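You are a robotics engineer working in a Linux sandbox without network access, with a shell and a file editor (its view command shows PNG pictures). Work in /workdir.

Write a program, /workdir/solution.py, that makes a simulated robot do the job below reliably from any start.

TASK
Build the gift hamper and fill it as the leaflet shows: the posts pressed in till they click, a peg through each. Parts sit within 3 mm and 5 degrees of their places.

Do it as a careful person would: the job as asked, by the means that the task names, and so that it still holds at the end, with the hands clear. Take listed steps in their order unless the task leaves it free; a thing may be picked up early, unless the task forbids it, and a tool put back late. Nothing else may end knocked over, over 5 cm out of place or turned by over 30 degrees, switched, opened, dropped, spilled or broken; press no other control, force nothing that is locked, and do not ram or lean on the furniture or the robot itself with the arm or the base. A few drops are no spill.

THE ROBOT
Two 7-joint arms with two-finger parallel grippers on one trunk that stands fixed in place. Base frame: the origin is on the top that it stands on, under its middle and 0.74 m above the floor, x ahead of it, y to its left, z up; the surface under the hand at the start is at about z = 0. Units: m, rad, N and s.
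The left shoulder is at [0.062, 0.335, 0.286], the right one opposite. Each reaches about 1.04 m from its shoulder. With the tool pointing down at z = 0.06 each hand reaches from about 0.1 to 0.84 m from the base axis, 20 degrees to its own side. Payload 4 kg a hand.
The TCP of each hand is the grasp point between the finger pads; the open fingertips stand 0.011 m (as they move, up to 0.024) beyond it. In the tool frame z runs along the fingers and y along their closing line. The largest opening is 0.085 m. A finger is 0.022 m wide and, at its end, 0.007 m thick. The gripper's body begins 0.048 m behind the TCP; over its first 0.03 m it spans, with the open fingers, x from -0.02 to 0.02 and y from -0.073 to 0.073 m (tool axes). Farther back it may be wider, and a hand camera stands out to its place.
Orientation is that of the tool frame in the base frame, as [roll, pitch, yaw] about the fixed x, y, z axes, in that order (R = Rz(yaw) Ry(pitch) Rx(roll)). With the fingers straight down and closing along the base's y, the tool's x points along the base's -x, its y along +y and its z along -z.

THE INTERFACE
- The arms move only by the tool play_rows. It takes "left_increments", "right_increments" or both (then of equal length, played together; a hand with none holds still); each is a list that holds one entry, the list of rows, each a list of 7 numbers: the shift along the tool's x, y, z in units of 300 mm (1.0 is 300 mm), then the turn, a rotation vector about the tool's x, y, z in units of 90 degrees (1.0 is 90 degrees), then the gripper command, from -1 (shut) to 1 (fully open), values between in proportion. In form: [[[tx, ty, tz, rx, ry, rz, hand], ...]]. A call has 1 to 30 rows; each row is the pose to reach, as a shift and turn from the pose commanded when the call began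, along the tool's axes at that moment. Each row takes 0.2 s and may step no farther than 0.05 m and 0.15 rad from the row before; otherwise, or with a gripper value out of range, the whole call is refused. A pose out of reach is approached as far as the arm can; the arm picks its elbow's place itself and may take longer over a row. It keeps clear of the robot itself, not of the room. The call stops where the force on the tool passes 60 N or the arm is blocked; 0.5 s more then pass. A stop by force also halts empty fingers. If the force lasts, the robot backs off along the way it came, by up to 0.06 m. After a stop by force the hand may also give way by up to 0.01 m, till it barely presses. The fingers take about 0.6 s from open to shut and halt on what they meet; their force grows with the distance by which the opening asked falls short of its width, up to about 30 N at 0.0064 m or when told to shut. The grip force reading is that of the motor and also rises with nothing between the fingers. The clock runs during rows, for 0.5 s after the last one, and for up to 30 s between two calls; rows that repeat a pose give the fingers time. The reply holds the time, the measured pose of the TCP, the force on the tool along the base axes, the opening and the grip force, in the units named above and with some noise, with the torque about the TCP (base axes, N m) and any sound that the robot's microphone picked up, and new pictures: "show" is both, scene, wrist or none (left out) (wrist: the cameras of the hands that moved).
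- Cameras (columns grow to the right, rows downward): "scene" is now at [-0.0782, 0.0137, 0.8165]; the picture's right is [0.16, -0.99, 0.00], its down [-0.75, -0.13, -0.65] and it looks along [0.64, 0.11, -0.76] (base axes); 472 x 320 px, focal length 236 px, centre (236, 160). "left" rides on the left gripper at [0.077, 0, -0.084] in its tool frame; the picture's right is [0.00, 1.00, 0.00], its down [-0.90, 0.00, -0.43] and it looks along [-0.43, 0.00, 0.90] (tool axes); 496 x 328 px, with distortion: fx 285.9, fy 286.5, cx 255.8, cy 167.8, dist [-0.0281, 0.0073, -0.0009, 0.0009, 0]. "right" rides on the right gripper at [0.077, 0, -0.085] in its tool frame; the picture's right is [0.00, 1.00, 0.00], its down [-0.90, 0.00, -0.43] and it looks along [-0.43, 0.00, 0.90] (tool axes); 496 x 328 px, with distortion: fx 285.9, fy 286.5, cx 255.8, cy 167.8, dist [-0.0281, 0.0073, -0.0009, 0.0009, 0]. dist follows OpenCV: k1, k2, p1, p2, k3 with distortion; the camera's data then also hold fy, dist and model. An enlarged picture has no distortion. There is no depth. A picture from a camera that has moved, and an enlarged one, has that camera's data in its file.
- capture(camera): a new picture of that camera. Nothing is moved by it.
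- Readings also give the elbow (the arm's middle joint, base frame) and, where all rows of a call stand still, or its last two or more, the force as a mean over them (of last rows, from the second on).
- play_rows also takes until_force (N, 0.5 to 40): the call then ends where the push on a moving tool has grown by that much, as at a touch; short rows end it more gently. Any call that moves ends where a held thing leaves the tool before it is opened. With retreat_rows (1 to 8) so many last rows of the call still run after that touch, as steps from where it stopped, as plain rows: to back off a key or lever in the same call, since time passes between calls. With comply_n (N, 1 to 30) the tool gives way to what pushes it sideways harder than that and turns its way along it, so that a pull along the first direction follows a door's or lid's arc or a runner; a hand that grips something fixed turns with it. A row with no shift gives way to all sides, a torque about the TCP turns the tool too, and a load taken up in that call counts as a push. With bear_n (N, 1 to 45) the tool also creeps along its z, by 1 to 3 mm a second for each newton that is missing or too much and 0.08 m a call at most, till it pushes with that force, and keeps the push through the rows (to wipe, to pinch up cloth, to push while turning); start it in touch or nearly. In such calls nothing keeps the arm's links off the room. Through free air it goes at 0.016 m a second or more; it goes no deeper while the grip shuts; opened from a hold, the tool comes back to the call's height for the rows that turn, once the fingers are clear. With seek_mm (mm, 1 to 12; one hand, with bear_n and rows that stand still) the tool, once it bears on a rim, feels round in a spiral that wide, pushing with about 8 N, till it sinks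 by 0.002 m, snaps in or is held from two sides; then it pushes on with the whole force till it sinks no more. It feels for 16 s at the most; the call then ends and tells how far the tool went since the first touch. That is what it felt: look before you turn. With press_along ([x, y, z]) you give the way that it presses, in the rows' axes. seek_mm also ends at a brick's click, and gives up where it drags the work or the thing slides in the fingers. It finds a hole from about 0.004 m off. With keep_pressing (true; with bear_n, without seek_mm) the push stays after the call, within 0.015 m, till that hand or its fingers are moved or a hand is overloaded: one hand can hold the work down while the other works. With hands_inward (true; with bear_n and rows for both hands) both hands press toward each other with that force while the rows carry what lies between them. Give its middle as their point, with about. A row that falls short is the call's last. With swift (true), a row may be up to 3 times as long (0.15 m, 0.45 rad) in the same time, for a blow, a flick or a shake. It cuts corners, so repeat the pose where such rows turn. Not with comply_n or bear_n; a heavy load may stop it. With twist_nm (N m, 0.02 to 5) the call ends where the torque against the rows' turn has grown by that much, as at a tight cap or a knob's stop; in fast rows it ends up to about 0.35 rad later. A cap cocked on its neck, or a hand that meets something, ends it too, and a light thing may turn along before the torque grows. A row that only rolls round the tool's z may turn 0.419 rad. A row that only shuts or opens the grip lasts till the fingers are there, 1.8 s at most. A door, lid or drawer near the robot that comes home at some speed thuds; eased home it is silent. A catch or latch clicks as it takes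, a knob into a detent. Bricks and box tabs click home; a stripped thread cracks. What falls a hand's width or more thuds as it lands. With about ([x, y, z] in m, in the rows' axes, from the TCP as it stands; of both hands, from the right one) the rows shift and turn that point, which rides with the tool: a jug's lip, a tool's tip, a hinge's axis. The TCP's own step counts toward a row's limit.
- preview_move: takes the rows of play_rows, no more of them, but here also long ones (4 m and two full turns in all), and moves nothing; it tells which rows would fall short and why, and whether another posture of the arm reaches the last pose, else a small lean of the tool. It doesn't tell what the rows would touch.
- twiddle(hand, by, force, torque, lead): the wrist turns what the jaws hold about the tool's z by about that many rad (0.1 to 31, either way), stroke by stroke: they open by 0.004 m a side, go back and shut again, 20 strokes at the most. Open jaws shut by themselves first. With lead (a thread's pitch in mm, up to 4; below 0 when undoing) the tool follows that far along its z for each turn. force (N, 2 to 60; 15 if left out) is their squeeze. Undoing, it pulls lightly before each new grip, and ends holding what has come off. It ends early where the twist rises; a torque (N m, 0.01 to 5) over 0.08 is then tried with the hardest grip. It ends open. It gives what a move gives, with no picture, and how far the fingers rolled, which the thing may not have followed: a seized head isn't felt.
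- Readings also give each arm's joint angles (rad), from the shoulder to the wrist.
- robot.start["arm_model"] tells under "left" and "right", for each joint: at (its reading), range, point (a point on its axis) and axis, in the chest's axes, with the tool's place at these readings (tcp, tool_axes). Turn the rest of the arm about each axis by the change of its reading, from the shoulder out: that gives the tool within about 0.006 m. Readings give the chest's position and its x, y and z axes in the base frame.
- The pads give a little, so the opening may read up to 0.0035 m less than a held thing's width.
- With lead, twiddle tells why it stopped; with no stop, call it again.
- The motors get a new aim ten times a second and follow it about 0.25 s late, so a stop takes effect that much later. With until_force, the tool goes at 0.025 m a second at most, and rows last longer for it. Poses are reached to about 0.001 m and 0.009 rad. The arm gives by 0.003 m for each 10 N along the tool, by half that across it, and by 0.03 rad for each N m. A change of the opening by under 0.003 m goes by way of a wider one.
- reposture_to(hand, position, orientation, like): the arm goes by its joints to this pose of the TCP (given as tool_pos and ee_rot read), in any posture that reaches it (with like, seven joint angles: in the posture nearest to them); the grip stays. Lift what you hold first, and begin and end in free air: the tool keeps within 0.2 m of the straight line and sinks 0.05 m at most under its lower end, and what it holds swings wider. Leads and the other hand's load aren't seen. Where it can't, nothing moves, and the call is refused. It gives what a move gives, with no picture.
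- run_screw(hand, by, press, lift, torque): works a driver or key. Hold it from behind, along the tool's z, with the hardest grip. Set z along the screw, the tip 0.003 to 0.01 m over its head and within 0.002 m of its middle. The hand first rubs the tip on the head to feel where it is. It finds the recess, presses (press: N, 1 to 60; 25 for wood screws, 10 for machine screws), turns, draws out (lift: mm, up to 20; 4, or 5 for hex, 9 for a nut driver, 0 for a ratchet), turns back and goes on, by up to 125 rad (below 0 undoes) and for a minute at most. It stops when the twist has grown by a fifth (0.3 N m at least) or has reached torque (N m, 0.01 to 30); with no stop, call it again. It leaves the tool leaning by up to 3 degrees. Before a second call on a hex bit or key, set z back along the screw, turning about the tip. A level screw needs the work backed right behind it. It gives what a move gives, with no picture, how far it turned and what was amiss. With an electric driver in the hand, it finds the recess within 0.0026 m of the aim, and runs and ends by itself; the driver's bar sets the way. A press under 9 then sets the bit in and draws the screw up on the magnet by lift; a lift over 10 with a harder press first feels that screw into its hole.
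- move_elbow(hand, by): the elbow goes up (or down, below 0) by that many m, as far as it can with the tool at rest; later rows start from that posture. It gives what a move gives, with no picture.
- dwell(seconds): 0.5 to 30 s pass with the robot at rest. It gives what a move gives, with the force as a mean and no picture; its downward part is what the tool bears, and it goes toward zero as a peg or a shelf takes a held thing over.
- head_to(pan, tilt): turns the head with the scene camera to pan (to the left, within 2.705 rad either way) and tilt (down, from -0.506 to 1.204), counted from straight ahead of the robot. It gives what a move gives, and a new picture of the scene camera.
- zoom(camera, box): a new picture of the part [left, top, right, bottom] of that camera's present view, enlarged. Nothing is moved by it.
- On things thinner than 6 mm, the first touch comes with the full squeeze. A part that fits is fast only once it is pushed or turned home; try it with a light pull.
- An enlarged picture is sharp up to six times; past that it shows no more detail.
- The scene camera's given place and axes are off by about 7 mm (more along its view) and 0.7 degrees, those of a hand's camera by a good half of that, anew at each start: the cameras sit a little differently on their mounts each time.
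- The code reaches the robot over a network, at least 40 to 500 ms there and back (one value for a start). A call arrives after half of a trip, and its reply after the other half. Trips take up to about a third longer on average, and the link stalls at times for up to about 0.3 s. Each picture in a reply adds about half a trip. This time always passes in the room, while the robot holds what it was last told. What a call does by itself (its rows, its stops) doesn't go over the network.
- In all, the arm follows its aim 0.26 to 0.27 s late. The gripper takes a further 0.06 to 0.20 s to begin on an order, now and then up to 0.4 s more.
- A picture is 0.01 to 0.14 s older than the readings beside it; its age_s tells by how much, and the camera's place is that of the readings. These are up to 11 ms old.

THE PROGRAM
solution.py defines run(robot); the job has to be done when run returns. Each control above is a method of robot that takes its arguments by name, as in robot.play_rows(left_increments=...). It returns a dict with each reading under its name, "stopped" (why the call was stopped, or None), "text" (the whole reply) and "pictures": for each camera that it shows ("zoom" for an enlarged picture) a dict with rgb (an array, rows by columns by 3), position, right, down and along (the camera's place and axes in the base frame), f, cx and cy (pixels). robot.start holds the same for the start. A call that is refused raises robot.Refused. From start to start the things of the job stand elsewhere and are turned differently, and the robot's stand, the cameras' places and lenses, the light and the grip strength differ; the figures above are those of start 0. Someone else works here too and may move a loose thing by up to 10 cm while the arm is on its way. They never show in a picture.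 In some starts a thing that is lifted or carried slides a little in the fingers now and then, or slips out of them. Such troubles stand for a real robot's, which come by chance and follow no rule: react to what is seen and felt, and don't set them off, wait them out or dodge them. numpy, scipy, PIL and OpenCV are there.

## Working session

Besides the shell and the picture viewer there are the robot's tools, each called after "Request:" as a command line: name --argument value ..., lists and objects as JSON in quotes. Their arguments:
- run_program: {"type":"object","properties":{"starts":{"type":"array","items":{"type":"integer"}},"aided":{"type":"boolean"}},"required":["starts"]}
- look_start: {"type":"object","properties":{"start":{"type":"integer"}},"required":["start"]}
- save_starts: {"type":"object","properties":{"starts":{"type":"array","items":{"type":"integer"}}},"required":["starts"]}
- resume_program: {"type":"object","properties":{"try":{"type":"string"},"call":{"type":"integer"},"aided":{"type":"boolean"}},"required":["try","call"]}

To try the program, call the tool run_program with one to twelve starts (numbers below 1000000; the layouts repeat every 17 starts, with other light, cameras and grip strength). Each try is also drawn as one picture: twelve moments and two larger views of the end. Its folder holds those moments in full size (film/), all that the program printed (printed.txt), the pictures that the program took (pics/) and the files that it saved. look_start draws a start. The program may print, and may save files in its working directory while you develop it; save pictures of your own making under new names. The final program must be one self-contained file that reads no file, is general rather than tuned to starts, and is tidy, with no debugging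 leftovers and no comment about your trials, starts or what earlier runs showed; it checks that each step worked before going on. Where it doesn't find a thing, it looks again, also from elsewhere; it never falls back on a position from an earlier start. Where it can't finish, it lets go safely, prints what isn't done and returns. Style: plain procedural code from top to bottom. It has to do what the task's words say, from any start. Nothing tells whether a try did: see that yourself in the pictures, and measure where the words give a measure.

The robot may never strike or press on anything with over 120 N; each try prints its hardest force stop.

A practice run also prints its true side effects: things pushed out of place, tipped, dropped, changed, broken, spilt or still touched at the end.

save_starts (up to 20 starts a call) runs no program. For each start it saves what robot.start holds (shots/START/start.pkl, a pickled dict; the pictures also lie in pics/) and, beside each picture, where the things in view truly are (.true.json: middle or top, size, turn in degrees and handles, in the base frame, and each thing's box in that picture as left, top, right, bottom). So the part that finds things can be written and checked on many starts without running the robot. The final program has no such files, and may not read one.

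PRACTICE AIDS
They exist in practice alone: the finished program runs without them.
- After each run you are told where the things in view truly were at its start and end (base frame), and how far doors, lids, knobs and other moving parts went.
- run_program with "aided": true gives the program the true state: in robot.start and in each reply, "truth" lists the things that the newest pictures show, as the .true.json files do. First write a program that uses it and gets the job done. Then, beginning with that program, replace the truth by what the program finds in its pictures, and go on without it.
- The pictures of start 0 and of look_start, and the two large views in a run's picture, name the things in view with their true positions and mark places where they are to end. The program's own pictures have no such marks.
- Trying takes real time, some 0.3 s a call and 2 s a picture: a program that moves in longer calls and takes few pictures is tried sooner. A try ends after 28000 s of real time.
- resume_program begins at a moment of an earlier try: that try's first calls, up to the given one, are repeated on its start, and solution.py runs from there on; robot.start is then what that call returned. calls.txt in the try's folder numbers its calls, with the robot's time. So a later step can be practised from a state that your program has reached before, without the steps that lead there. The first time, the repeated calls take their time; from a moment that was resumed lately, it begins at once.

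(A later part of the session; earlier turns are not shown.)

```bash
cd /workdir && cat src/60_clear* src/65_plan* src/68_steps*
```

```text
# ---------------------------------------------------------------- keeping clear

def scenery(*without, kind=None):
    """The kinds and poses of the things whose place is known, but for these and for what is in a hand."""
    without += tuple(STATE[hand]["held"] for hand in HANDS)
    return [(part["kind"], part["pose"]) for part in STATE["parts"] if part["pose"] is not None
            and kind in (None, part["kind"]) and not any(part is other for other in without)]


def tool_boxes(opening):
    body = [block(46, 150, -78, -48), block(180, 130, -160, -75, 24), block(104, 104, -360, -160)]
    return np.r_[finger_boxes(opening), np.array(body) * MM]


def gap(place, boxes, other_place, other_boxes):
    """Two sets of boxes are at least this far apart; it is below zero where they overlap."""
    relative = inverse(other_place) @ place
    own = relative[:3, :3].T
    axes = np.r_[np.eye(3), own, np.cross(np.eye(3)[:, None], own[None]).reshape(9, 3)]
    lengths = norm(axes, 1)
    axes = (axes[lengths > 0.05] / lengths[lengths > 0.05, None]).T
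    distances = np.abs((apply(relative, boxes.mean(1)) @ axes)[:, None] - other_boxes.mean(1) @ axes)
    distances -= (np.ptp(boxes, axis=1) @ np.abs(own @ axes))[:, None] / 2 + np.ptp(other_boxes, axis=1) @ np.abs(axes) / 2
    return distances.max(2).min()


def lowest(place, boxes):
    return (apply(place, boxes.mean(1))[:, 2] - np.ptp(boxes, axis=1) @ np.abs(place[2, :3]) / 2).min()


def clearance(place, boxes, obstacles):
    """The least gap between these boxes and the obstacles, up to 0.05 m."""
    middles, sizes, least = apply(place, boxes.mean(1)), norm(np.ptp(boxes, axis=1), 1) / 2, 0.05
    for kind, other in obstacles:
        near = norm(middles - other[:3, 3], 1) < sizes + norm(SHAPES[kind]["corners"], 1).max() + least
        if near.any():
            least = min(least, gap(place, boxes[near], other, SHAPES[kind]["boxes"]))
    return least


def reachable(hand, target):
    """The joint angles for this pose, if there are any with which the arm's links pass the stands."""
    angles = posture(hand, target)
    if angles is None:
        return None
    shoulder, elbow, wrist = forward(hand, angles)[1][[1, 3, 5]]
    points = np.r_[np.linspace(shoulder, elbow, 22), np.linspace(elbow, wrist, 12)]
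    boxes = SHAPES["stand"]["boxes"]
    for _, stand in scenery(kind="stand"):
        local = apply(inverse(stand), points)[:, None]
        if norm(np.maximum(0, np.maximum(boxes[:, 0] - local, local - boxes[:, 1])), 2).min() < 0.05:
            return None
    return angles


def bodies(hand, place):
    """The hand and its load, with the tool at this pose."""
    part = STATE[hand]["held"]
    load = [(place @ STATE[hand]["in hand"], SHAPES[part["kind"]]["boxes"])] if part else []
    return [(place, tool_boxes(reading(hand, "opening")))] + load


def room(hand, target):
    """The least gap of the hand and its load to anything, and their height over the table."""
    own, others = bodies(hand, target), bodies(other_hand(hand), tool(other_hand(hand)))
    gaps = [clearance(*body, scenery()) for body in own] + [gap(*body, *other) for body in own for other in others]
    return min(gaps), min(lowest(*body) for body in own)


def lifted(hand, place, height):
    """The pose raised to at least this height, and drawn toward the shoulder as far as the reach needs."""
    if height > place[2, 3]:
        place = raised(place, height - place[2, 3])
    for _ in range(20):
        if reachable(hand, place) is not None or stretch(hand, place) < 0.6:
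            break
        place = moved(place, 0.006 * unit((STATE[hand]["points"][1] - apply(place, (0, 0, -WRIST))) * (1, 1, 0)))
    return place


def swing(hand, start, end):
    """The rows of a move in which each joint turns evenly, or None."""
    first, last = posture(hand, start), posture(hand, end)
    if first is None or last is None:
        return None
    trial = [forward(hand, angles)[0] for angles in np.linspace(first, last, 9)]
    steps = np.array([apart(a, b) for a, b in zip(trial, trial[1:])]) / (0.035, 0.11)
    return [forward(hand, angles)[0] for angles in np.linspace(first, last, int(8 * steps.max()) + 2)[1:-1]] + [end]


def route(hand, target):
    """Rows that take the tool to the target over all that is in the way, or None."""
    up, down = [tool(hand)], [target]
    for height in np.arange(min(up[0][2, 3], target[2, 3]), 0.46, 0.025):
        for leg in (up, down):
            top = lifted(hand, leg[0], height)
            leg += line(leg[-1], top) if apart(leg[-1], top)[0] > MM else []
        across = swing(hand, up[-1], down[-1])
        if across is not None and all(np.all(np.array(room(hand, row)) > (0.018, 0.068)) for row in up[-1:] + across):
            return up[1:] + across + down[-2::-1] if all(room(hand, row)[0] > 0 for row in down) else None
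    return None


def travel(robot, hand, target):
    """Takes the tool to a pose in free air, with the other arm out of the way unless it holds something."""
    other = other_hand(hand)
    if STATE["working"] == other and not STATE[other]["held"]:
        STATE["working"] = None
        travel(robot, other, PARKED[other])
    STATE["working"] = hand
    rows = route(hand, target)
    if rows is None:
        raise Setback("no free way was found")
    rows.append(target)
    for stage in np.array_split(rows, len(rows) // 18 + 1):
        follow(robot, hand, list(stage))
        raise_elbow(robot, hand)


PARKED = {"left": pointing_down((0.5, 0.6, 0.34), 0, 0.2), "right": pointing_down((0.5, -0.45, 0.34), 0, 0.2)}


# ---------------------------------------------------------------- choosing a grasp

HOVER = 0.06  # the hand comes and goes straight over this height
SPARE = 0.014  # the fingers are this much wider than the part when it goes from hand to hand
LEANS = (0, 0.12, -0.12, 0.25, -0.25, 0.45, -0.45)


def grasps(spots, width, spares, leans=LEANS, yaws=(0, np.pi), strain=4.0, best_lean=0.0):
    """Grasps in a part's frame. A spot is where the fingertips reach to (mm), with what it costs;
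    the fingers close across each yaw, lean along it, and come open by each spare width."""
    found = []
    for (x, y, z, cost), yaw, lean, spare in itertools.product(spots, yaws, leans, spares):
        tips = pointing_down(np.array([x, y, z + 11 * abs(np.sin(lean))]) * MM, yaw, lean)
        found.append({"pose": tips @ pose((0, 0, -tip_length(width * MM))), "width": width * MM,
                      "opening": (width + spare) * MM,
                      "cost": cost + strain * abs(lean - best_lean) + 0.5 * (spare < spares[0])})
    return found


def tray_grasps(height):
    return (grasps([(0, y, height - 20, 0) for y in (-59, 59)], 6, (20, 8), LEANS[:5])
            + grasps([(x, 0, height - 20, 1.5) for x in (-77, 77)], 6, (20, 8), LEANS[:5], (np.pi / 2, -np.pi / 2)))


def post_grasps():
    spots = [(x, 0, 1.2, abs(x - 20) / 40) for x in (-20, 0, 20, 42)]
    leans = (0.8, 0.65, 0.95, 0.5, 1.05, 0.35, 0, -0.35, -0.5)
    face_up = (grasps(spots, 34, (12, 5), leans, (np.pi,), 2.0, 0.8) + grasps(spots, 34, (12, 5), LEANS, (0,), 1.0, 3.0)
               + grasps([(80, 0, 1.2, 2.5)], 22, (12, 5), leans, (np.pi,), 2.0, 0.8))
    return face_up + [{**grasp, "pose": turned_over("post") @ grasp["pose"]} for grasp in face_up]


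def pinches(piece, widest=50):
    """Grasps from all sides on a block of a part (mm)."""
    found = []
    for frame in [flat(0, 0, 0, yaw) @ rest for rest in RESTS for yaw in (0, np.pi / 2)]:
        (left, front, bottom), (right, back, top) = np.sort(apply(frame, piece), 0)
        if back - front < widest:
            reach = min(max(0, (right - left) / 2 - 11), 65)
            spots = [((left + right) / 2 + x, (front + back) / 2, max(bottom + 1, top - 17), 1 + abs(x) / 100)
                     for x in np.linspace(-reach, reach, 1 + 2 * min(2, round(reach / 20)))]
            leans = (0, 0.4, -0.4, 0.8, -0.8)
            found += [{**grasp, "pose": inverse(frame) @ grasp["pose"]} for grasp in
                      grasps(spots, back - front, (14, 6), leans, strain=4 if top - bottom < 6 else 0.5)]
    return found


def wall_pinches(height):
    return sum((pinches(block(160, 6, 5, height, 0, 59 * side), 10) + pinches(block(6, 124, 5, height, 77 * side), 10)
                for side in (-1, 1)), [])


def jar_pinches():
    """Grasps across the jar's body and across its ends, from all round."""
    middles = [(pointing_down((0, 0, 15 * MM), 0, lean), 47.5) for lean in np.arange(16) * np.pi / 8]
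    middles += [(pose((0, 0, 21 * MM), (side * np.pi / 2, 0, 0)), 42) for side in (-1, 1)]
    return [{"pose": middle @ pose((0, 0, 8 * MM - tip_length(width * MM))), "width": width * MM,
             "opening": (width + spare) * MM, "cost": 1 + 2 * (width < 45) + 0.5 * (spare < 14)}
            for middle, width in middles for spare in (14, 5)]


BAR_GRASPS = grasps([(0, 0, 15.5, 0), (-15, 0, 15.5, 1), (15, 0, 15.5, 1)], 43, (14, 5), LEANS[:5], strain=8)
JAR_GRASPS = grasps([(0, 0, 32, 0)], 40, (14, 5), LEANS[:5], (np.pi / 2, -np.pi / 2), 8)
GRASPS = {
    "deep tray": tray_grasps(59),
    "shallow tray": tray_grasps(41),
    "long divider": grasps([(x, 0, 15, abs(x) / 20) for x in (0, -20, 20)], 4, (9,)),
    "short divider": grasps([(x, 0, 15, 0) for x in (-17, 17)], 4, (9,)),
    "plain divider": grasps([(x, 0, 11, abs(x) / 20) for x in (0, -20, 20)], 4, (9,)),
    "dark jar": JAR_GRASPS,
    "pale jar": JAR_GRASPS,
    "red bar": BAR_GRASPS,
    "green bar": BAR_GRASPS,
    "blue bar": BAR_GRASPS,
    "lid": grasps([(0, 0, 14, 0)], 18, (14,), LEANS[:5], np.arange(4) * np.pi / 2),
    "post": post_grasps(),
    "rail": grasps([(x, 0, 2, abs(x) / 30) for x in (0, -20, 20, -45, 45)], 34, (12, 5)),
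    "peg": grasps([(x, 0, 1.2, 0) for x in (-20, 20)], 9, (12, 5)),
}
PINCHES = {  # for a part that has fallen, or that is hard to reach
    "deep tray": wall_pinches(59),
    "shallow tray": wall_pinches(41),
    "long divider": pinches(block(153, 4, 0, 30)),
    "short divider": pinches(block(117, 4, 0, 30)),
    "plain divider": pinches(block(117, 4, 0, 25)),
    **dict.fromkeys(("dark jar", "pale jar"), jar_pinches()),
    **dict.fromkeys(("red bar", "green bar", "blue bar"), pinches(block(104, 43, 0, 24))),
    "lid": pinches(block(160, 124, 0, 11.5))
    + grasps([(0, 0, 14, 1)], 18, (14,), (0, 0.4, -0.4, 0.8, -0.8), np.arange(8) * np.pi / 4),
    "post": pinches(block(140, 34, 0, 12, -11)),
    "rail": pinches(block(150, 34, 0, 14)),
    "peg": pinches(block(39, 9, 0, 9)),
}


def turns_of(kind):
    """The ways to turn a part that leave it as it was."""
    spins = 16 if "jar" in kind else 1 if kind == "post" else 2
    rolls = 4 if kind == "peg" else 2 if kind in ("post", "rail", "plain divider") else 1
    return [about(middle_of(kind), (2 * np.pi * roll / rolls, 0, 0)) @ flat(0, 0, 0, 2 * np.pi * spin / spins)
            for roll in range(rolls) for spin in range(spins)]


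def from_above(target):
    """Whether the fingers point down well enough, and close level, to set a part down."""
    return target[2, 2] < -0.3 and abs(target[2, 1]) < 0.15


def way_out(target):
    """The direction along the fingers' faces that is the most nearly upward."""
    return unit(UP - target[2, 1] * target[:3, 1])


def effort(hand, target, opening, obstacles):
    """What it costs to bring the tool down to this pose; infinite where that cannot be done."""
    if target[2, 2] > -0.3:
        return np.inf
    boxes, places = tool_boxes(opening), [moved(target, far * way_out(target)) for far in (0, 0.01, 0.03, HOVER)]
    longest = max(stretch(hand, target), stretch(hand, places[-1]))
    if longest > REACH or lowest(target, boxes) < 0.5 * MM:
        return np.inf
    least = min(clearance(place, boxes, obstacles) for place in places)
    if least < 0.2 * MM:
        return np.inf
    postures = [reachable(hand, place) for place in (target, places[-1])]
    if any(angles is None for angles in postures):
        return np.inf
    return (400 * max(0, 0.003 - least) + 40 * max(0, longest - 0.7) + max(0, abs(postures[0][6]) - 2.2)
            + 2 * abs(target[2, 1]))


def swayed(grasp, sway):
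    """The grasp with the hand swung sideways about the lower fingertip."""
    tips = pose((0, np.sign(sway) * grasp["opening"] / 2, tip_length(grasp["width"])))
    return grasp["pose"] @ tips @ pose(turn=(sway, 0, 0)) @ inverse(tips)


def best_pick(hand, kind, place, grasp, others, sways, turns=None):
    """The cheapest way to take a part with this grasp: its cost, the part's turn and the hand's pose on it."""
    best = np.inf, None, None
    for sway, turn in itertools.product(sways, turns or turns_of(kind)):
        if 15 * abs(sway) < best[0]:
            aim = swayed(grasp, sway)
            cost = 15 * abs(sway) + effort(hand, place @ turn @ aim, grasp["opening"], others + [(kind, place)])
            best = min(best, (cost, turn, aim), key=lambda option: option[0])
    return best


def put_cost(hand, kind, goals, grasp, others):
    """The cost of bringing a part, so held, to each of these poses in turn, and of letting go at the last."""
    return max(effort(hand, goal @ grasp["pose"], grasp["width"] + RELEASE, others) for goal in goals)


def wariness(hand, grasp):
    """What it costs more to go about it as in the step's attempts that have failed."""
    return sum(0.2 + 0.6 * np.all(np.array(apart(plan["pose"], grasp["pose"])) < (0.025, 0.25))
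               for plan in STATE["attempts"] if plan["hand"] == hand)


def best_plan(kind, place, goals, others, sways=(0,), turns=None):
    """The cheapest hand and grasp that take a part from its place to the goals, or None."""
    best, limit = None, np.inf
    for grasp, hand in itertools.product(sorted(GRASPS[kind], key=lambda grasp: grasp["cost"]), HANDS):
        cost = grasp["cost"] + wariness(hand, grasp)
        if cost < limit:
            cost += put_cost(hand, kind, goals, grasp, others)
        if cost < limit:
            pick, turn, aim = best_pick(hand, kind, place, grasp, others, sways, turns)
            if cost + pick < limit:
                limit = cost + pick
                best = {**grasp, "hand": hand, "turn": turn, "aim": aim, "cost": limit}
    return best


def is_bare(kind, place):
    """Whether the last survey showed nothing strange under and round a part at this pose."""
    bare, frame = STATE["bare"]
    bounds = apply(inverse(frame) @ place, SHAPES[kind]["corners"])
    low, high = np.int32([bounds.min(0) - 0.03, bounds.max(0) + 0.03] / np.float64(CELL))
    return bare[low[1]:high[1], low[0]:high[0]].mean() > 0.97


def free_spots(kind, place, others, rest=np.eye(4), margin=0.03):
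    """Poses on the bare table, with this side down and with room round them, the nearest first."""
    rest = pose(-middle_of(kind, rest)) @ rest
    yaws = np.arange(4 if kind == "post" or rest[2, 2] < 0.9 else 1 if "jar" in kind else 2) * np.pi / 2
    spots = [flat(x, y, -underside(kind, rest), yaw) @ rest
             for x in (0.5, 0.57, 0.64, 0.71) for y in np.arange(-0.3, 0.6, 0.06) for yaw in yaws]
    spots = [spot for spot in spots if is_bare(kind, spot) and clearance(spot, SHAPES[kind]["boxes"], others) > margin]
    return sorted(spots, key=lambda spot: apart(spot, place)[0] + 2 * abs(spot[0, 3] - 0.57))


def cheapest(options, count):
    return sorted((option for option in options if option["cost"] < np.inf), key=lambda option: option["cost"])[:count]


def all_picks(kind, place, others):
    """The plans that take the part up at all, the cheapest first."""
    sways = (0, 0.06, -0.06) if "divider" in kind else (0, 0.08, -0.08, 0.16, -0.16, 0.24, -0.24)
    return cheapest([{**grasp, "hand": hand, "turn": turn, "aim": aim, "cost": grasp["cost"] + cost}
                     for grasp in GRASPS[kind] + PINCHES[kind] for hand in HANDS
                     for cost, turn, aim in [best_pick(hand, kind, place, grasp, others, sways)]], None)


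def best_detour(kind, place, picks, goals, others, limit):
    """A spot on the table from which the part goes to its goals better, and the pick that brings it there."""
    best = None, None
    picks = [pick for pick in picks if any(from_above(spin @ pick["pose"]) for spin in turns_of(kind))][:16]
    puts = cheapest([{**grasp, "hand": hand, "cost": grasp["cost"] + put_cost(hand, kind, goals, grasp, others)}
                     for grasp in GRASPS[kind] for hand in HANDS], 12)
    for spot in free_spots(kind, place, others) if picks and puts else ():
        if picks[0]["cost"] / 2 + puts[0]["cost"] + 0.2 > limit:
            break
        second = min(put["cost"] + best_pick(put["hand"], kind, spot, put, others, (0,))[0]
                     if put["cost"] < limit else np.inf for put in puts)
        for pick, spin in itertools.product(picks, turns_of(kind)):
            if pick["cost"] / 2 + second < limit and from_above(spin @ pick["pose"]):
                cost = (pick["cost"] + put_cost(pick["hand"], kind, [spot @ spin], pick, others)) / 2 + second
                if cost < limit:
                    limit, best = cost, (spot @ spin, pick)
    return best


def meeting_place(holds, others):
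    """A pose of the part in the air at which both hands, coming from their own sides, have these holds on it."""
    wrists = [apply(holds[hand], (0, 0, -WRIST)) for hand in HANDS]
    middle, across = sum(holds[hand][:3, 3] for hand in HANDS) / 2, unit(wrists[0] - wrists[1])
    ahead = unit(np.cross(across, sum(wrists) / 2 - middle + 0.1 * MM))
    frame = pose(middle, Rotation.from_matrix(np.c_[ahead, across, np.cross(ahead, across)]).as_rotvec())
    best, least = None, np.inf
    for (x, y), roll in itertools.product(((0.58, -0.1), (0.58, 0), (0.65, -0.05)), np.arange(-3, 5) * np.pi / 4):
        for height in (0.16, 0.22, 0.28):
            place = pose((x, y, height), (0, -roll, 0)) @ inverse(frame)
            targets = [(hand, place @ holds[hand] @ pose((0, 0, -back))) for hand in HANDS for back in (0, HOVER)]
            boxes = tool_boxes(0.06)
            if all(lowest(target, boxes) > 0.08 and clearance(target, boxes, others) > 0.04 for _, target in targets):
                postures = [reachable(hand, target) for hand, target in targets]
                if all(angles is not None for angles in postures):
                    strain = height + np.abs(np.array(postures)[:, 4:] - (0, 1.1, 0)).max(0) @ (0.1, 0.2, 0.05)
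                    best, least = (place, strain) if strain < least else (best, least)
                    break
    return best


def best_exchange(kind, picks, goals, others):
    """A plan by which one hand picks the part up and the other takes it over in the air, or None.
    If it can, the second hand holds it so that it can go straight to the goals."""
    options = []
    for hand, grasp in itertools.product(HANDS, GRASPS[kind]):
        put = put_cost(hand, kind, goals, grasp, others)
        for pick, turn in itertools.product([pick for pick in picks if pick["hand"] != hand][:20], turns_of(kind)):
            boxes = tool_boxes(pick["width"] + SPARE), tool_boxes(grasp["width"] + SPARE)
            gaps = (gap(pick["pose"] @ pose((0, 0, -back)), boxes[0], turn @ grasp["pose"] @ pose((0, 0, -ahead)), boxes[1])
                    for back, ahead in ((0, 0), (0.025, 0), (0, 0.025), (0.05, 0), (0, 0.05)))
            least = next(gaps)
            if least > 0.005 and min(gaps) > 0.005:
                options.append({**grasp, "hand": hand, "turn": turn, "aim": grasp["pose"], "pick": pick,
                                "opening": grasp["width"] + SPARE, "direct": put < np.inf,
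                                "cost": pick["cost"] + grasp["cost"] + min(put, 5) + 150 * max(0, 0.02 - least)})
    for plan in cheapest(options, 60):
        pick = plan["pick"]
        place = meeting_place({pick["hand"]: pick["pose"], plan["hand"]: plan["turn"] @ plan["pose"]}, others)
        if place is not None:
            return {**plan, "meeting": place}
    return None




# ---------------------------------------------------------------- the leaflet

RELEASE = 0.004  # the fingers open by this much to let go
RECESS, DEEP_FLOOR, DEEP_RIM, SHALLOW_FLOOR, SHALLOW_RIM, SHOULDER = 11, 20, 70, 74, 106, 156  # heights in the hamper


def step(kind, mate, x, y, z, way, turn=np.eye(4), drop=0.0, along=-UP):
    """A part, what it goes into, its seat in the plinth's frame, how far it slides to get there and
    along what, and how far above the seat it has to be let go."""
    return {"kind": kind, "mate": mate, "seat": flat(x * MM, y * MM, z * MM) @ turn, "way": way * MM,
            "drop": drop * MM, "along": np.array(along, float)}


ACROSS = flat(0, 0, 0, np.pi / 2)
UPRIGHT = pose((6 * MM, 0, 93 * MM), (0, -np.pi / 2, 0))
STEPS = [
    step("deep tray", "plinth", 0, 0, RECESS, 5),
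    step("long divider", "deep tray", 0, 0, DEEP_FLOOR, 50),
    step("short divider", "deep tray", 0, 0, DEEP_FLOOR, 50, ACROSS),
    step("pale jar", "deep tray", -37.5, 28.5, DEEP_FLOOR, 50),
    step("dark jar", "deep tray", 37.5, 28.5, DEEP_FLOOR, 50),
    step("dark jar", "deep tray", -37.5, -28.5, DEEP_FLOOR, 50),
    step("pale jar", "deep tray", 37.5, -28.5, DEEP_FLOOR, 50),
    step("shallow tray", "deep tray", 0, 0, DEEP_RIM - 5, 5),
    step("plain divider", "shallow tray", -25.3, 0, SHALLOW_FLOOR, 32, ACROSS),
    step("plain divider", "shallow tray", 25.3, 0, SHALLOW_FLOOR, 32, ACROSS),
    step("red bar", "shallow tray", -50.7, 0, SHALLOW_FLOOR, 32, ACROSS, drop=17.5),
    step("green bar", "shallow tray", 0, 0, SHALLOW_FLOOR, 32, ACROSS, drop=11.5),
    step("blue bar", "shallow tray", 50.7, 0, SHALLOW_FLOOR, 32, ACROSS, drop=17.5),
    step("lid", "shallow tray", 0, 0, SHALLOW_RIM - 5, 5),
    step("post", "plinth", -POST_X, 0, 4, 12, UPRIGHT),
    step("post", "plinth", POST_X, 0, 4, 12, UPRIGHT),
    step("rail", "post", 0, 0, SHOULDER, 34),
    step("peg", "post", -POST_X, 0, SHOULDER + 14.7, 31, along=(1, 0, 0)),
    step("peg", "post", POST_X, 0, SHOULDER + 14.7, 31, along=(-1, 0, 0)),
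]
```

```bash
cd /workdir && cat src/70_sight*
```

```text
# ---------------------------------------------------------------- keeping track of the parts

LARGE = ("plinth", "deep tray", "shallow tray", "lid", "rack", "rail", "post", "red bar", "green bar", "blue bar")
SMALL = ("dark jar", "pale jar", "peg")
OUTSIDE = ("plinth", "deep tray", "shallow tray", "lid", "post", "rail")  # what shows of the hamper
LOOKOUTS = ([("right", pointing_down((0.58, y, 0.34), 0, 0.38)) for y in (0.0, -0.28)]
            + [("left", pointing_down((0.58, y, 0.34), 0, 0.38)) for y in (0.52, 0.26)],
            [("right", pointing_down((0.6, y, 0.25), 0, 0.25)) for y in (-0.38, -0.14)]
            + [("left", pointing_down((0.6, y, 0.25), 0, 0.25)) for y in (0.6, 0.38, 0.12)])


def look_from(robot, hand, place, *things):
    travel(robot, hand, place)
    set_opening(robot, hand, FULL_OPENING)
    return look(robot, hand, *things)


def first_survey(robot):
    """Looks the table over, finds the parts, and finds how the cameras sit on the hands."""
    find_stands(as_view("scene", robot.start["pictures"]["scene"]))
    views = []
    for hand, place in LOOKOUTS[0][2], LOOKOUTS[0][0]:
        repose(robot, hand, place)
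    for hand, place in LOOKOUTS[0]:
        follow(robot, hand, line(tool(hand), place) + [place])
        views.append(look(robot, hand))
    for view in views[::2]:
        read_mat(view)
        seat_camera(view)
    detect(views, LARGE)
    STATE["working"] = "left"
    close = [look_from(robot, hand, place) for _, plinth in scenery(kind="plinth")
             for hand in HANDS for place in vantages(hand, plinth[:3, 3], 0.27)[:4]]
    found = [part for part in STATE["parts"] if part["pose"] is not None and part["kind"] in LARGE]
    for part, place in zip(found, fit_mounts([(part["kind"], part["pose"]) for part in found], views + close)):
        part["pose"] = place
    detect(views, SMALL)
    detect_dividers(views)
    map_bare_table(views)


def map_bare_table(views):
    """Notes where the table shows only its mat or things that are known."""
    layers = [np.maximum(share(view, "mat"), 1 - unexplained({**view, "blockers": []}, scenery())) for view in views]
    plans, frames = zip(*(plan_view(view, layer, 0, BENCH.mean(0), 0, 0.65) for view, layer in zip(views, layers)))
    STATE["bare"] = np.max(plans, 0) > 0.4, frames[0]


def survey(robot, lookouts):
    """Looks the table over again: forgets what is no longer there, and seeks what is missing."""
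    views = [look_from(robot, hand, place) for hand, place in lookouts]
    for part in STATE["parts"]:
        if part["pose"] is not None and not part["built"] and part["kind"] != "stand":
            kind, place, others = part["kind"], part["pose"], scenery(part)
            if not lies_flat(kind, place):
                lose(part, place)
            elif any(visible(kind, place, view, others) > 0.5 for view in views):
                place, merit = judge(kind, place, views, others)
                part["pose"] = place if merit > 0.15 else None
    if built():
        find_hamper(views)
    detect(views, LARGE)
    detect(views, SMALL)
    detect_dividers(views)
    for part in STATE["parts"] if built() else ():
        if part["pose"] is None:
            hunt(robot, part, views)
    map_bare_table(views)


def vantages(hand, point, distance):
    """The poses that the hand can take to see the point from above and from round about."""
    way = point - STATE[hand]["points"][1]
    found = []
    for lean, sway in ((0.45, 0), (0.8, 0.35), (0.1, 0), (0.7, -0.45), (0.3, 0.45), (1.0, 0), (0.4, -0.3), (0.65, 0)):
        turn = pointing_down((0, 0, 0), 0.5 * np.arctan2(way[1], way[0]), lean) @ pose(turn=(sway, 0, 0))
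        camera = turn @ STATE[hand]["mount"]
        place = moved(turn, point - distance * camera[:3, 2] - camera[:3, 3])
        if reachable(hand, place) is not None and clearance(place, tool_boxes(FULL_OPENING), scenery()) > 0.025:
            found.append(place)
    return found


def look_round(robot, point, distance, count, *things):
    """Pictures of the point from several sides; those that show the hamper are made to agree on it."""
    options = [(hand, vantages(hand, point, distance + more)[:count])
               for more in (0, 0.05) for hand in (STATE["working"], other_hand(STATE["working"]))]
    hand, places = max(options, key=lambda option: len(option[1]))
    views = [look_from(robot, hand, place, *things) for place in places]
    if len(views) < 2:
        raise Setback("no arm can look there")
    for number, view in enumerate(view for view in views if visible("hamper", hamper(), view) > 0.6):
        place, support = fit_hamper([view], 0.002)
        if support > 0.5 and number:
            view["tool"] = hamper() @ inverse(place) @ view["tool"]
        elif support > 0.5:
            put_hamper(place)
    return views


def hunt(robot, part, views):
    """Seeks a part that may lie anyhow: where the survey's pictures hint at it, and where it was lost."""
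    kind, least = part["kind"], 0.1
    hints = [] if part["lost at"] is None else [part["lost at"]]
    guess, merit = locate(kind, views, BENCH, scenery(), hints)
    spots = [middle_of(kind, guess)] * bool(merit > 0.04)
    for lost_at in [middle_of(kind, hint) * (1, 1, 0.5) for hint in hints]:
        spots += [lost_at] * all(norm((spot - lost_at)[:2]) > 0.06 for spot in spots)
    for spot in spots:
        close = look_round(robot, spot, 0.27, 4)
        for hint in hints:
            place, support = fit(kind, hint, close, (0.002, 0.002, 0.002, 0.02, 0.02, 0.02), scenery(part))
            if support > 0.72 and colour_match(kind, place, close[0], scenery(part)) > 0.5:
                part["pose"] = settle(kind, place, close)
                return
        place, merit = locate(kind, close, spot[:2] + [[-0.12], [0.12]], scenery(part), hints + [guess])
        place, support = fit(kind, place, close, (0.001, 0.001, 0.001, 0.015, 0.015, 0.015), scenery(part))
        if merit > least and support > 0.4:
            part["pose"], least = settle(kind, place, close), merit
        if least > 0.25:
            break


def seen_well(kind, place, support, view, others):
    return support > 0.55 or support > 0.35 and colour_match(kind, place, view, others) > 0.4


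def sight(robot, hand, part, spread):
    """Measures a loose part anew; it counts as missing if it is not there."""
    kind, place, others = part["kind"], part["pose"], scenery(part)
    view = look(robot, hand, (kind, place))
    free = 0 if lies_flat(kind, place) else np.array((0, 0, 0.001, 0.015, 0.015, 0))
    place, support = fit(kind, place, [view], np.add(level(spread, 10 * spread), free), others)
    plain = lies_flat(kind, part["pose"]) and SHAPES[kind]["colour"] in ("bamboo", "rosewood")
    if not seen_well(kind, place, support, view, others) or plain and support < 0.6:
        if part["doubted"] or support > 0.35 or not lies_flat(kind, part["pose"]):
            lose(part, part["pose"])
        part.update(pose=None, doubted=True)
        raise Setback(f"the {kind} is not where it was")
    part["pose"] = place


def fit_simply(kind, place, view, spreads, others, frame=None):
    """The fit with the narrowest of the spreads, unless a wider one explains the picture clearly better."""
    best = None, -1, False
    for spread in spreads:
        found, support = fit(kind, place, [view], spread, others, frame)
        if support > best[1] + 0.07:
            best = found, support, spread is not spreads[0]
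    return best


def sight_load(robot, hand):
    """Measures how the part lies in the fingers; returns the picture, with the part masked."""
    view, kind = look(robot, hand), STATE[hand]["held"]["kind"]
    bare = {**view, "blockers": view["blockers"][:1]}
    downward = np.arctan2(*-view["tool"][2, [0, 2]])
    pads = view["tool"] @ pose((0, 0, tip_length(reading(hand, "opening")) - 0.007), (0, downward, 0))
    swing_of = 0.5 if "divider" in kind else 15  # a divider is seen on edge, which hides its swing
    spreads = [(0.0007, 0.0004, 0.0005, 0.004, 0.005, 0.004)] + [
        (0.0014, 0.0004, slide, 0.008, swing_of * slide, 0.006) for slide in (0.002, 0.006)]
    place, support, slid = fit_simply(kind, view["tool"] @ STATE[hand]["settled"], bare, spreads, scenery(), pads)
    if not seen_well(kind, place, support, bare, []):
        raise Setback(f"the {kind} does not lie in the fingers as it should")
    STATE[hand]["in hand"] = inverse(view["tool"]) @ place
    if slid:
        STATE[hand]["settled"] = STATE[hand]["in hand"]
    view["blockers"] = blockers(hand, view["tool"])
    view["clear"] = cv2.erode(unexplained(view, []), np.ones((7, 7)))
    return view


def built(*kinds):
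    return [part for part in STATE["parts"] if part["built"] and (part["kind"] in kinds or not kinds)]


def hamper():
    return built("plinth")[0]["pose"]


def put_hamper(place):
    for part in built():
        part["pose"] = place @ part["play"] @ part["seat"]


def seat_of(job):
    """Where the step's part belongs, as the part that it goes into lies."""
    return hamper() @ built(job["mate"])[0]["play"] @ job["seat"]


def add_to_hamper(part, job, views):
    """Notes the part as built in, measures how the trays and the lid lie within their play, and draws the hamper anew."""
    part.update(built=True, seat=job["seat"], play=built(job["mate"])[0]["play"])
    stack = built("plinth", "deep tray", "shallow tray", "lid")
    places = [fit(piece["kind"], piece["pose"], views, level(0.0007, 0.005), scenery(piece))[0] for piece in stack]
    for piece, place in zip(stack, places):
        play = inverse(places[0]) @ place @ inverse(piece["seat"])
        piece["play"] = flat(*play[:2, 3], 0, yaw_of(play))
    put_hamper(places[0])
    draw_hamper()


def draw_hamper():
    pieces = [(piece["kind"], piece["play"] @ piece["seat"]) for piece in built(*OUTSIDE)]
    model = {key: np.concatenate([apply(at, SHAPES[kind][key]) for kind, at in pieces])
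             for key in ("points", "skin", "corners")}
    model.update({key: np.concatenate([SHAPES[kind][key] @ at[:3, :3].T for kind, at in pieces])
                  for key in ("tangents", "outward")})
    SHAPES["hamper"] = {**model, "pieces": pieces}


def level_hamper():
    return flat(*hamper()[:2, 3], 0, yaw_of(hamper()))


def find_hamper(views):
    """Seeks the hamper round its last place, if it is no longer there."""
    view = max(views, key=lambda view: visible("hamper", hamper(), view) - apart(view["tool"], hamper())[0])
    others = scenery(*built(*OUTSIDE))
    place, support = fit("hamper", level_hamper(), [view], level(0.004, 0.03), others)
    if support < 0.6:
        shifts = np.linspace(-0.1, 0.1, 9)
        starts = [moved(level_hamper(), (x, y, 0)) @ flat(0, 0, 0, yaw)
                  for x in shifts for y in shifts for yaw in (-0.25, 0, 0.25)]
        fits = [fit("hamper", start, [view], level(0.01, 0.09)) for start in starts if visible("hamper", start, view) > 0.6]
        place, support = max(fits + [(place, support)], key=lambda result: result[1])
    if support > 0.45:
        put_hamper(place)


def fit_hamper(views, spread):
    return fit("hamper", level_hamper(), views, (spread, spread, 0.0005, 0.002, 0.002, 6 * spread), scenery(*built(*OUTSIDE)))


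def sight_hamper(views, spread, least=0.55):
    """Measures the hamper anew as a whole."""
    place, support = fit_hamper(views, spread)
    if support < least:
        raise Setback("the hamper is not where it was")
    put_hamper(place)


def overview(robot, hand, target):
    """A picture of the whole hamper; if the arm allows, from over this pose of the hand, or little turned from it."""
    turns = [hamper() @ flat(0, 0, 0, turn) @ inverse(hamper()) for turn in (0, 0.5, -0.5, 1, -1, 1.57, -1.57, 3.14)]
    places = (lifted(hand, turn @ target @ pose((0.025, 0, 0)), max(target[2, 3] + 0.1, 0.2)) for turn in turns)
    for place in itertools.chain(places, vantages(hand, apply(hamper(), 0.06 * UP), 0.3)):
        if (visible("hamper", hamper(), {**STATE[hand]["whole view"], "tool": place}) > 0.92
                and reachable(hand, place) is not None and clearance(place, tool_boxes(FULL_OPENING), scenery()) > 0.01):
            return look_from(robot, hand, place, ("hamper", hamper()), ("hamper", raised(hamper(), 0.06)))
    return look_round(robot, hamper()[:3, 3], 0.3, 2)[0]


def sight_seat(views, job):
    """Where the step's part has to go, by the very parts that it goes into."""
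    mates = built(job["mate"])
    if job["kind"] == "peg":
        mates = [min(mates, key=lambda mate: apart(mate["seat"], job["seat"])[0])]
    spread = (0.0007, 0.0007, 0.0004, 0.001, 0.001, 0.005)
    places = [fit(mate["kind"], mate["pose"], views, spread, scenery(mate))[0] for mate in mates]
    if job["kind"] == "rail":
        first, second = (apply(place, POST_TOP) for place in places)
        way = (second - first) * np.sign((second - first) @ hamper()[:3, 0])
        return flat(*(first + second)[:2] / 2, seat_of(job)[2, 3], np.arctan2(way[1], way[0]))
    return places[0] @ inverse(mates[0]["seat"]) @ job["seat"]


def offsets_of(part, job):
    """How far the part's corners are from their places, along the hamper's axes.
    A part that looks alike when turned is turned to suit."""
    seat, bounds = seat_of(job), SHAPES[part["kind"]]["corners"]
    turned = [part["pose"] @ turn for turn in turns_of(part["kind"])]
    part["pose"] = min(turned, key=lambda place: apart(place, seat)[1])
    return (apply(part["pose"], bounds) - apply(seat, bounds)) @ hamper()[:3, :3]


def miss_of(part, job):
    """How far the part's middle is from its place, or its corners stand above theirs."""
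    offsets = offsets_of(part, job)
    return max(norm(offsets.mean(0)[:2]), offsets[:, 2].max())


def fit_seated(kind, seat, views, others):
    """The part's pose and support: in its seat, unless some pose near that explains the pictures clearly better."""
    place, support = fit(kind, seat, views, (0.0015, 0.0015, 0.0003, 0.002, 0.002, 0.015), others)
    for first, wide in itertools.product(range(len(views)), (0.002, 0.005)):
        spread = (wide, wide, 0.004, 0.035, 0.035, 10 * wide)
        amiss, backing = fit(kind, raised(seat, 0.002), views[first:] + views[:first], spread, others)
        if backing > support + 0.1:
            place, support = amiss, backing
    return place, support


def sight_seated(robot, part, job):
    """Measures, from several sides, a part that was let go in its seat; returns the pictures."""
    kind = part["kind"]
    views = look_round(robot, middle_of(kind, seat_of(job)), 0.24, 3, ("hamper", hamper()), (kind, part["pose"]))
    sight_hamper(views, 0.001, 0.4)
    place, support = fit_seated(kind, seat_of(job), views, scenery(part))
    if not seen_well(kind, place, support, views[0], scenery(part)):
        lose(part, part["pose"])
        raise Setback(f"the {kind} is not seen in its place")
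    part["pose"] = place
    return views
```

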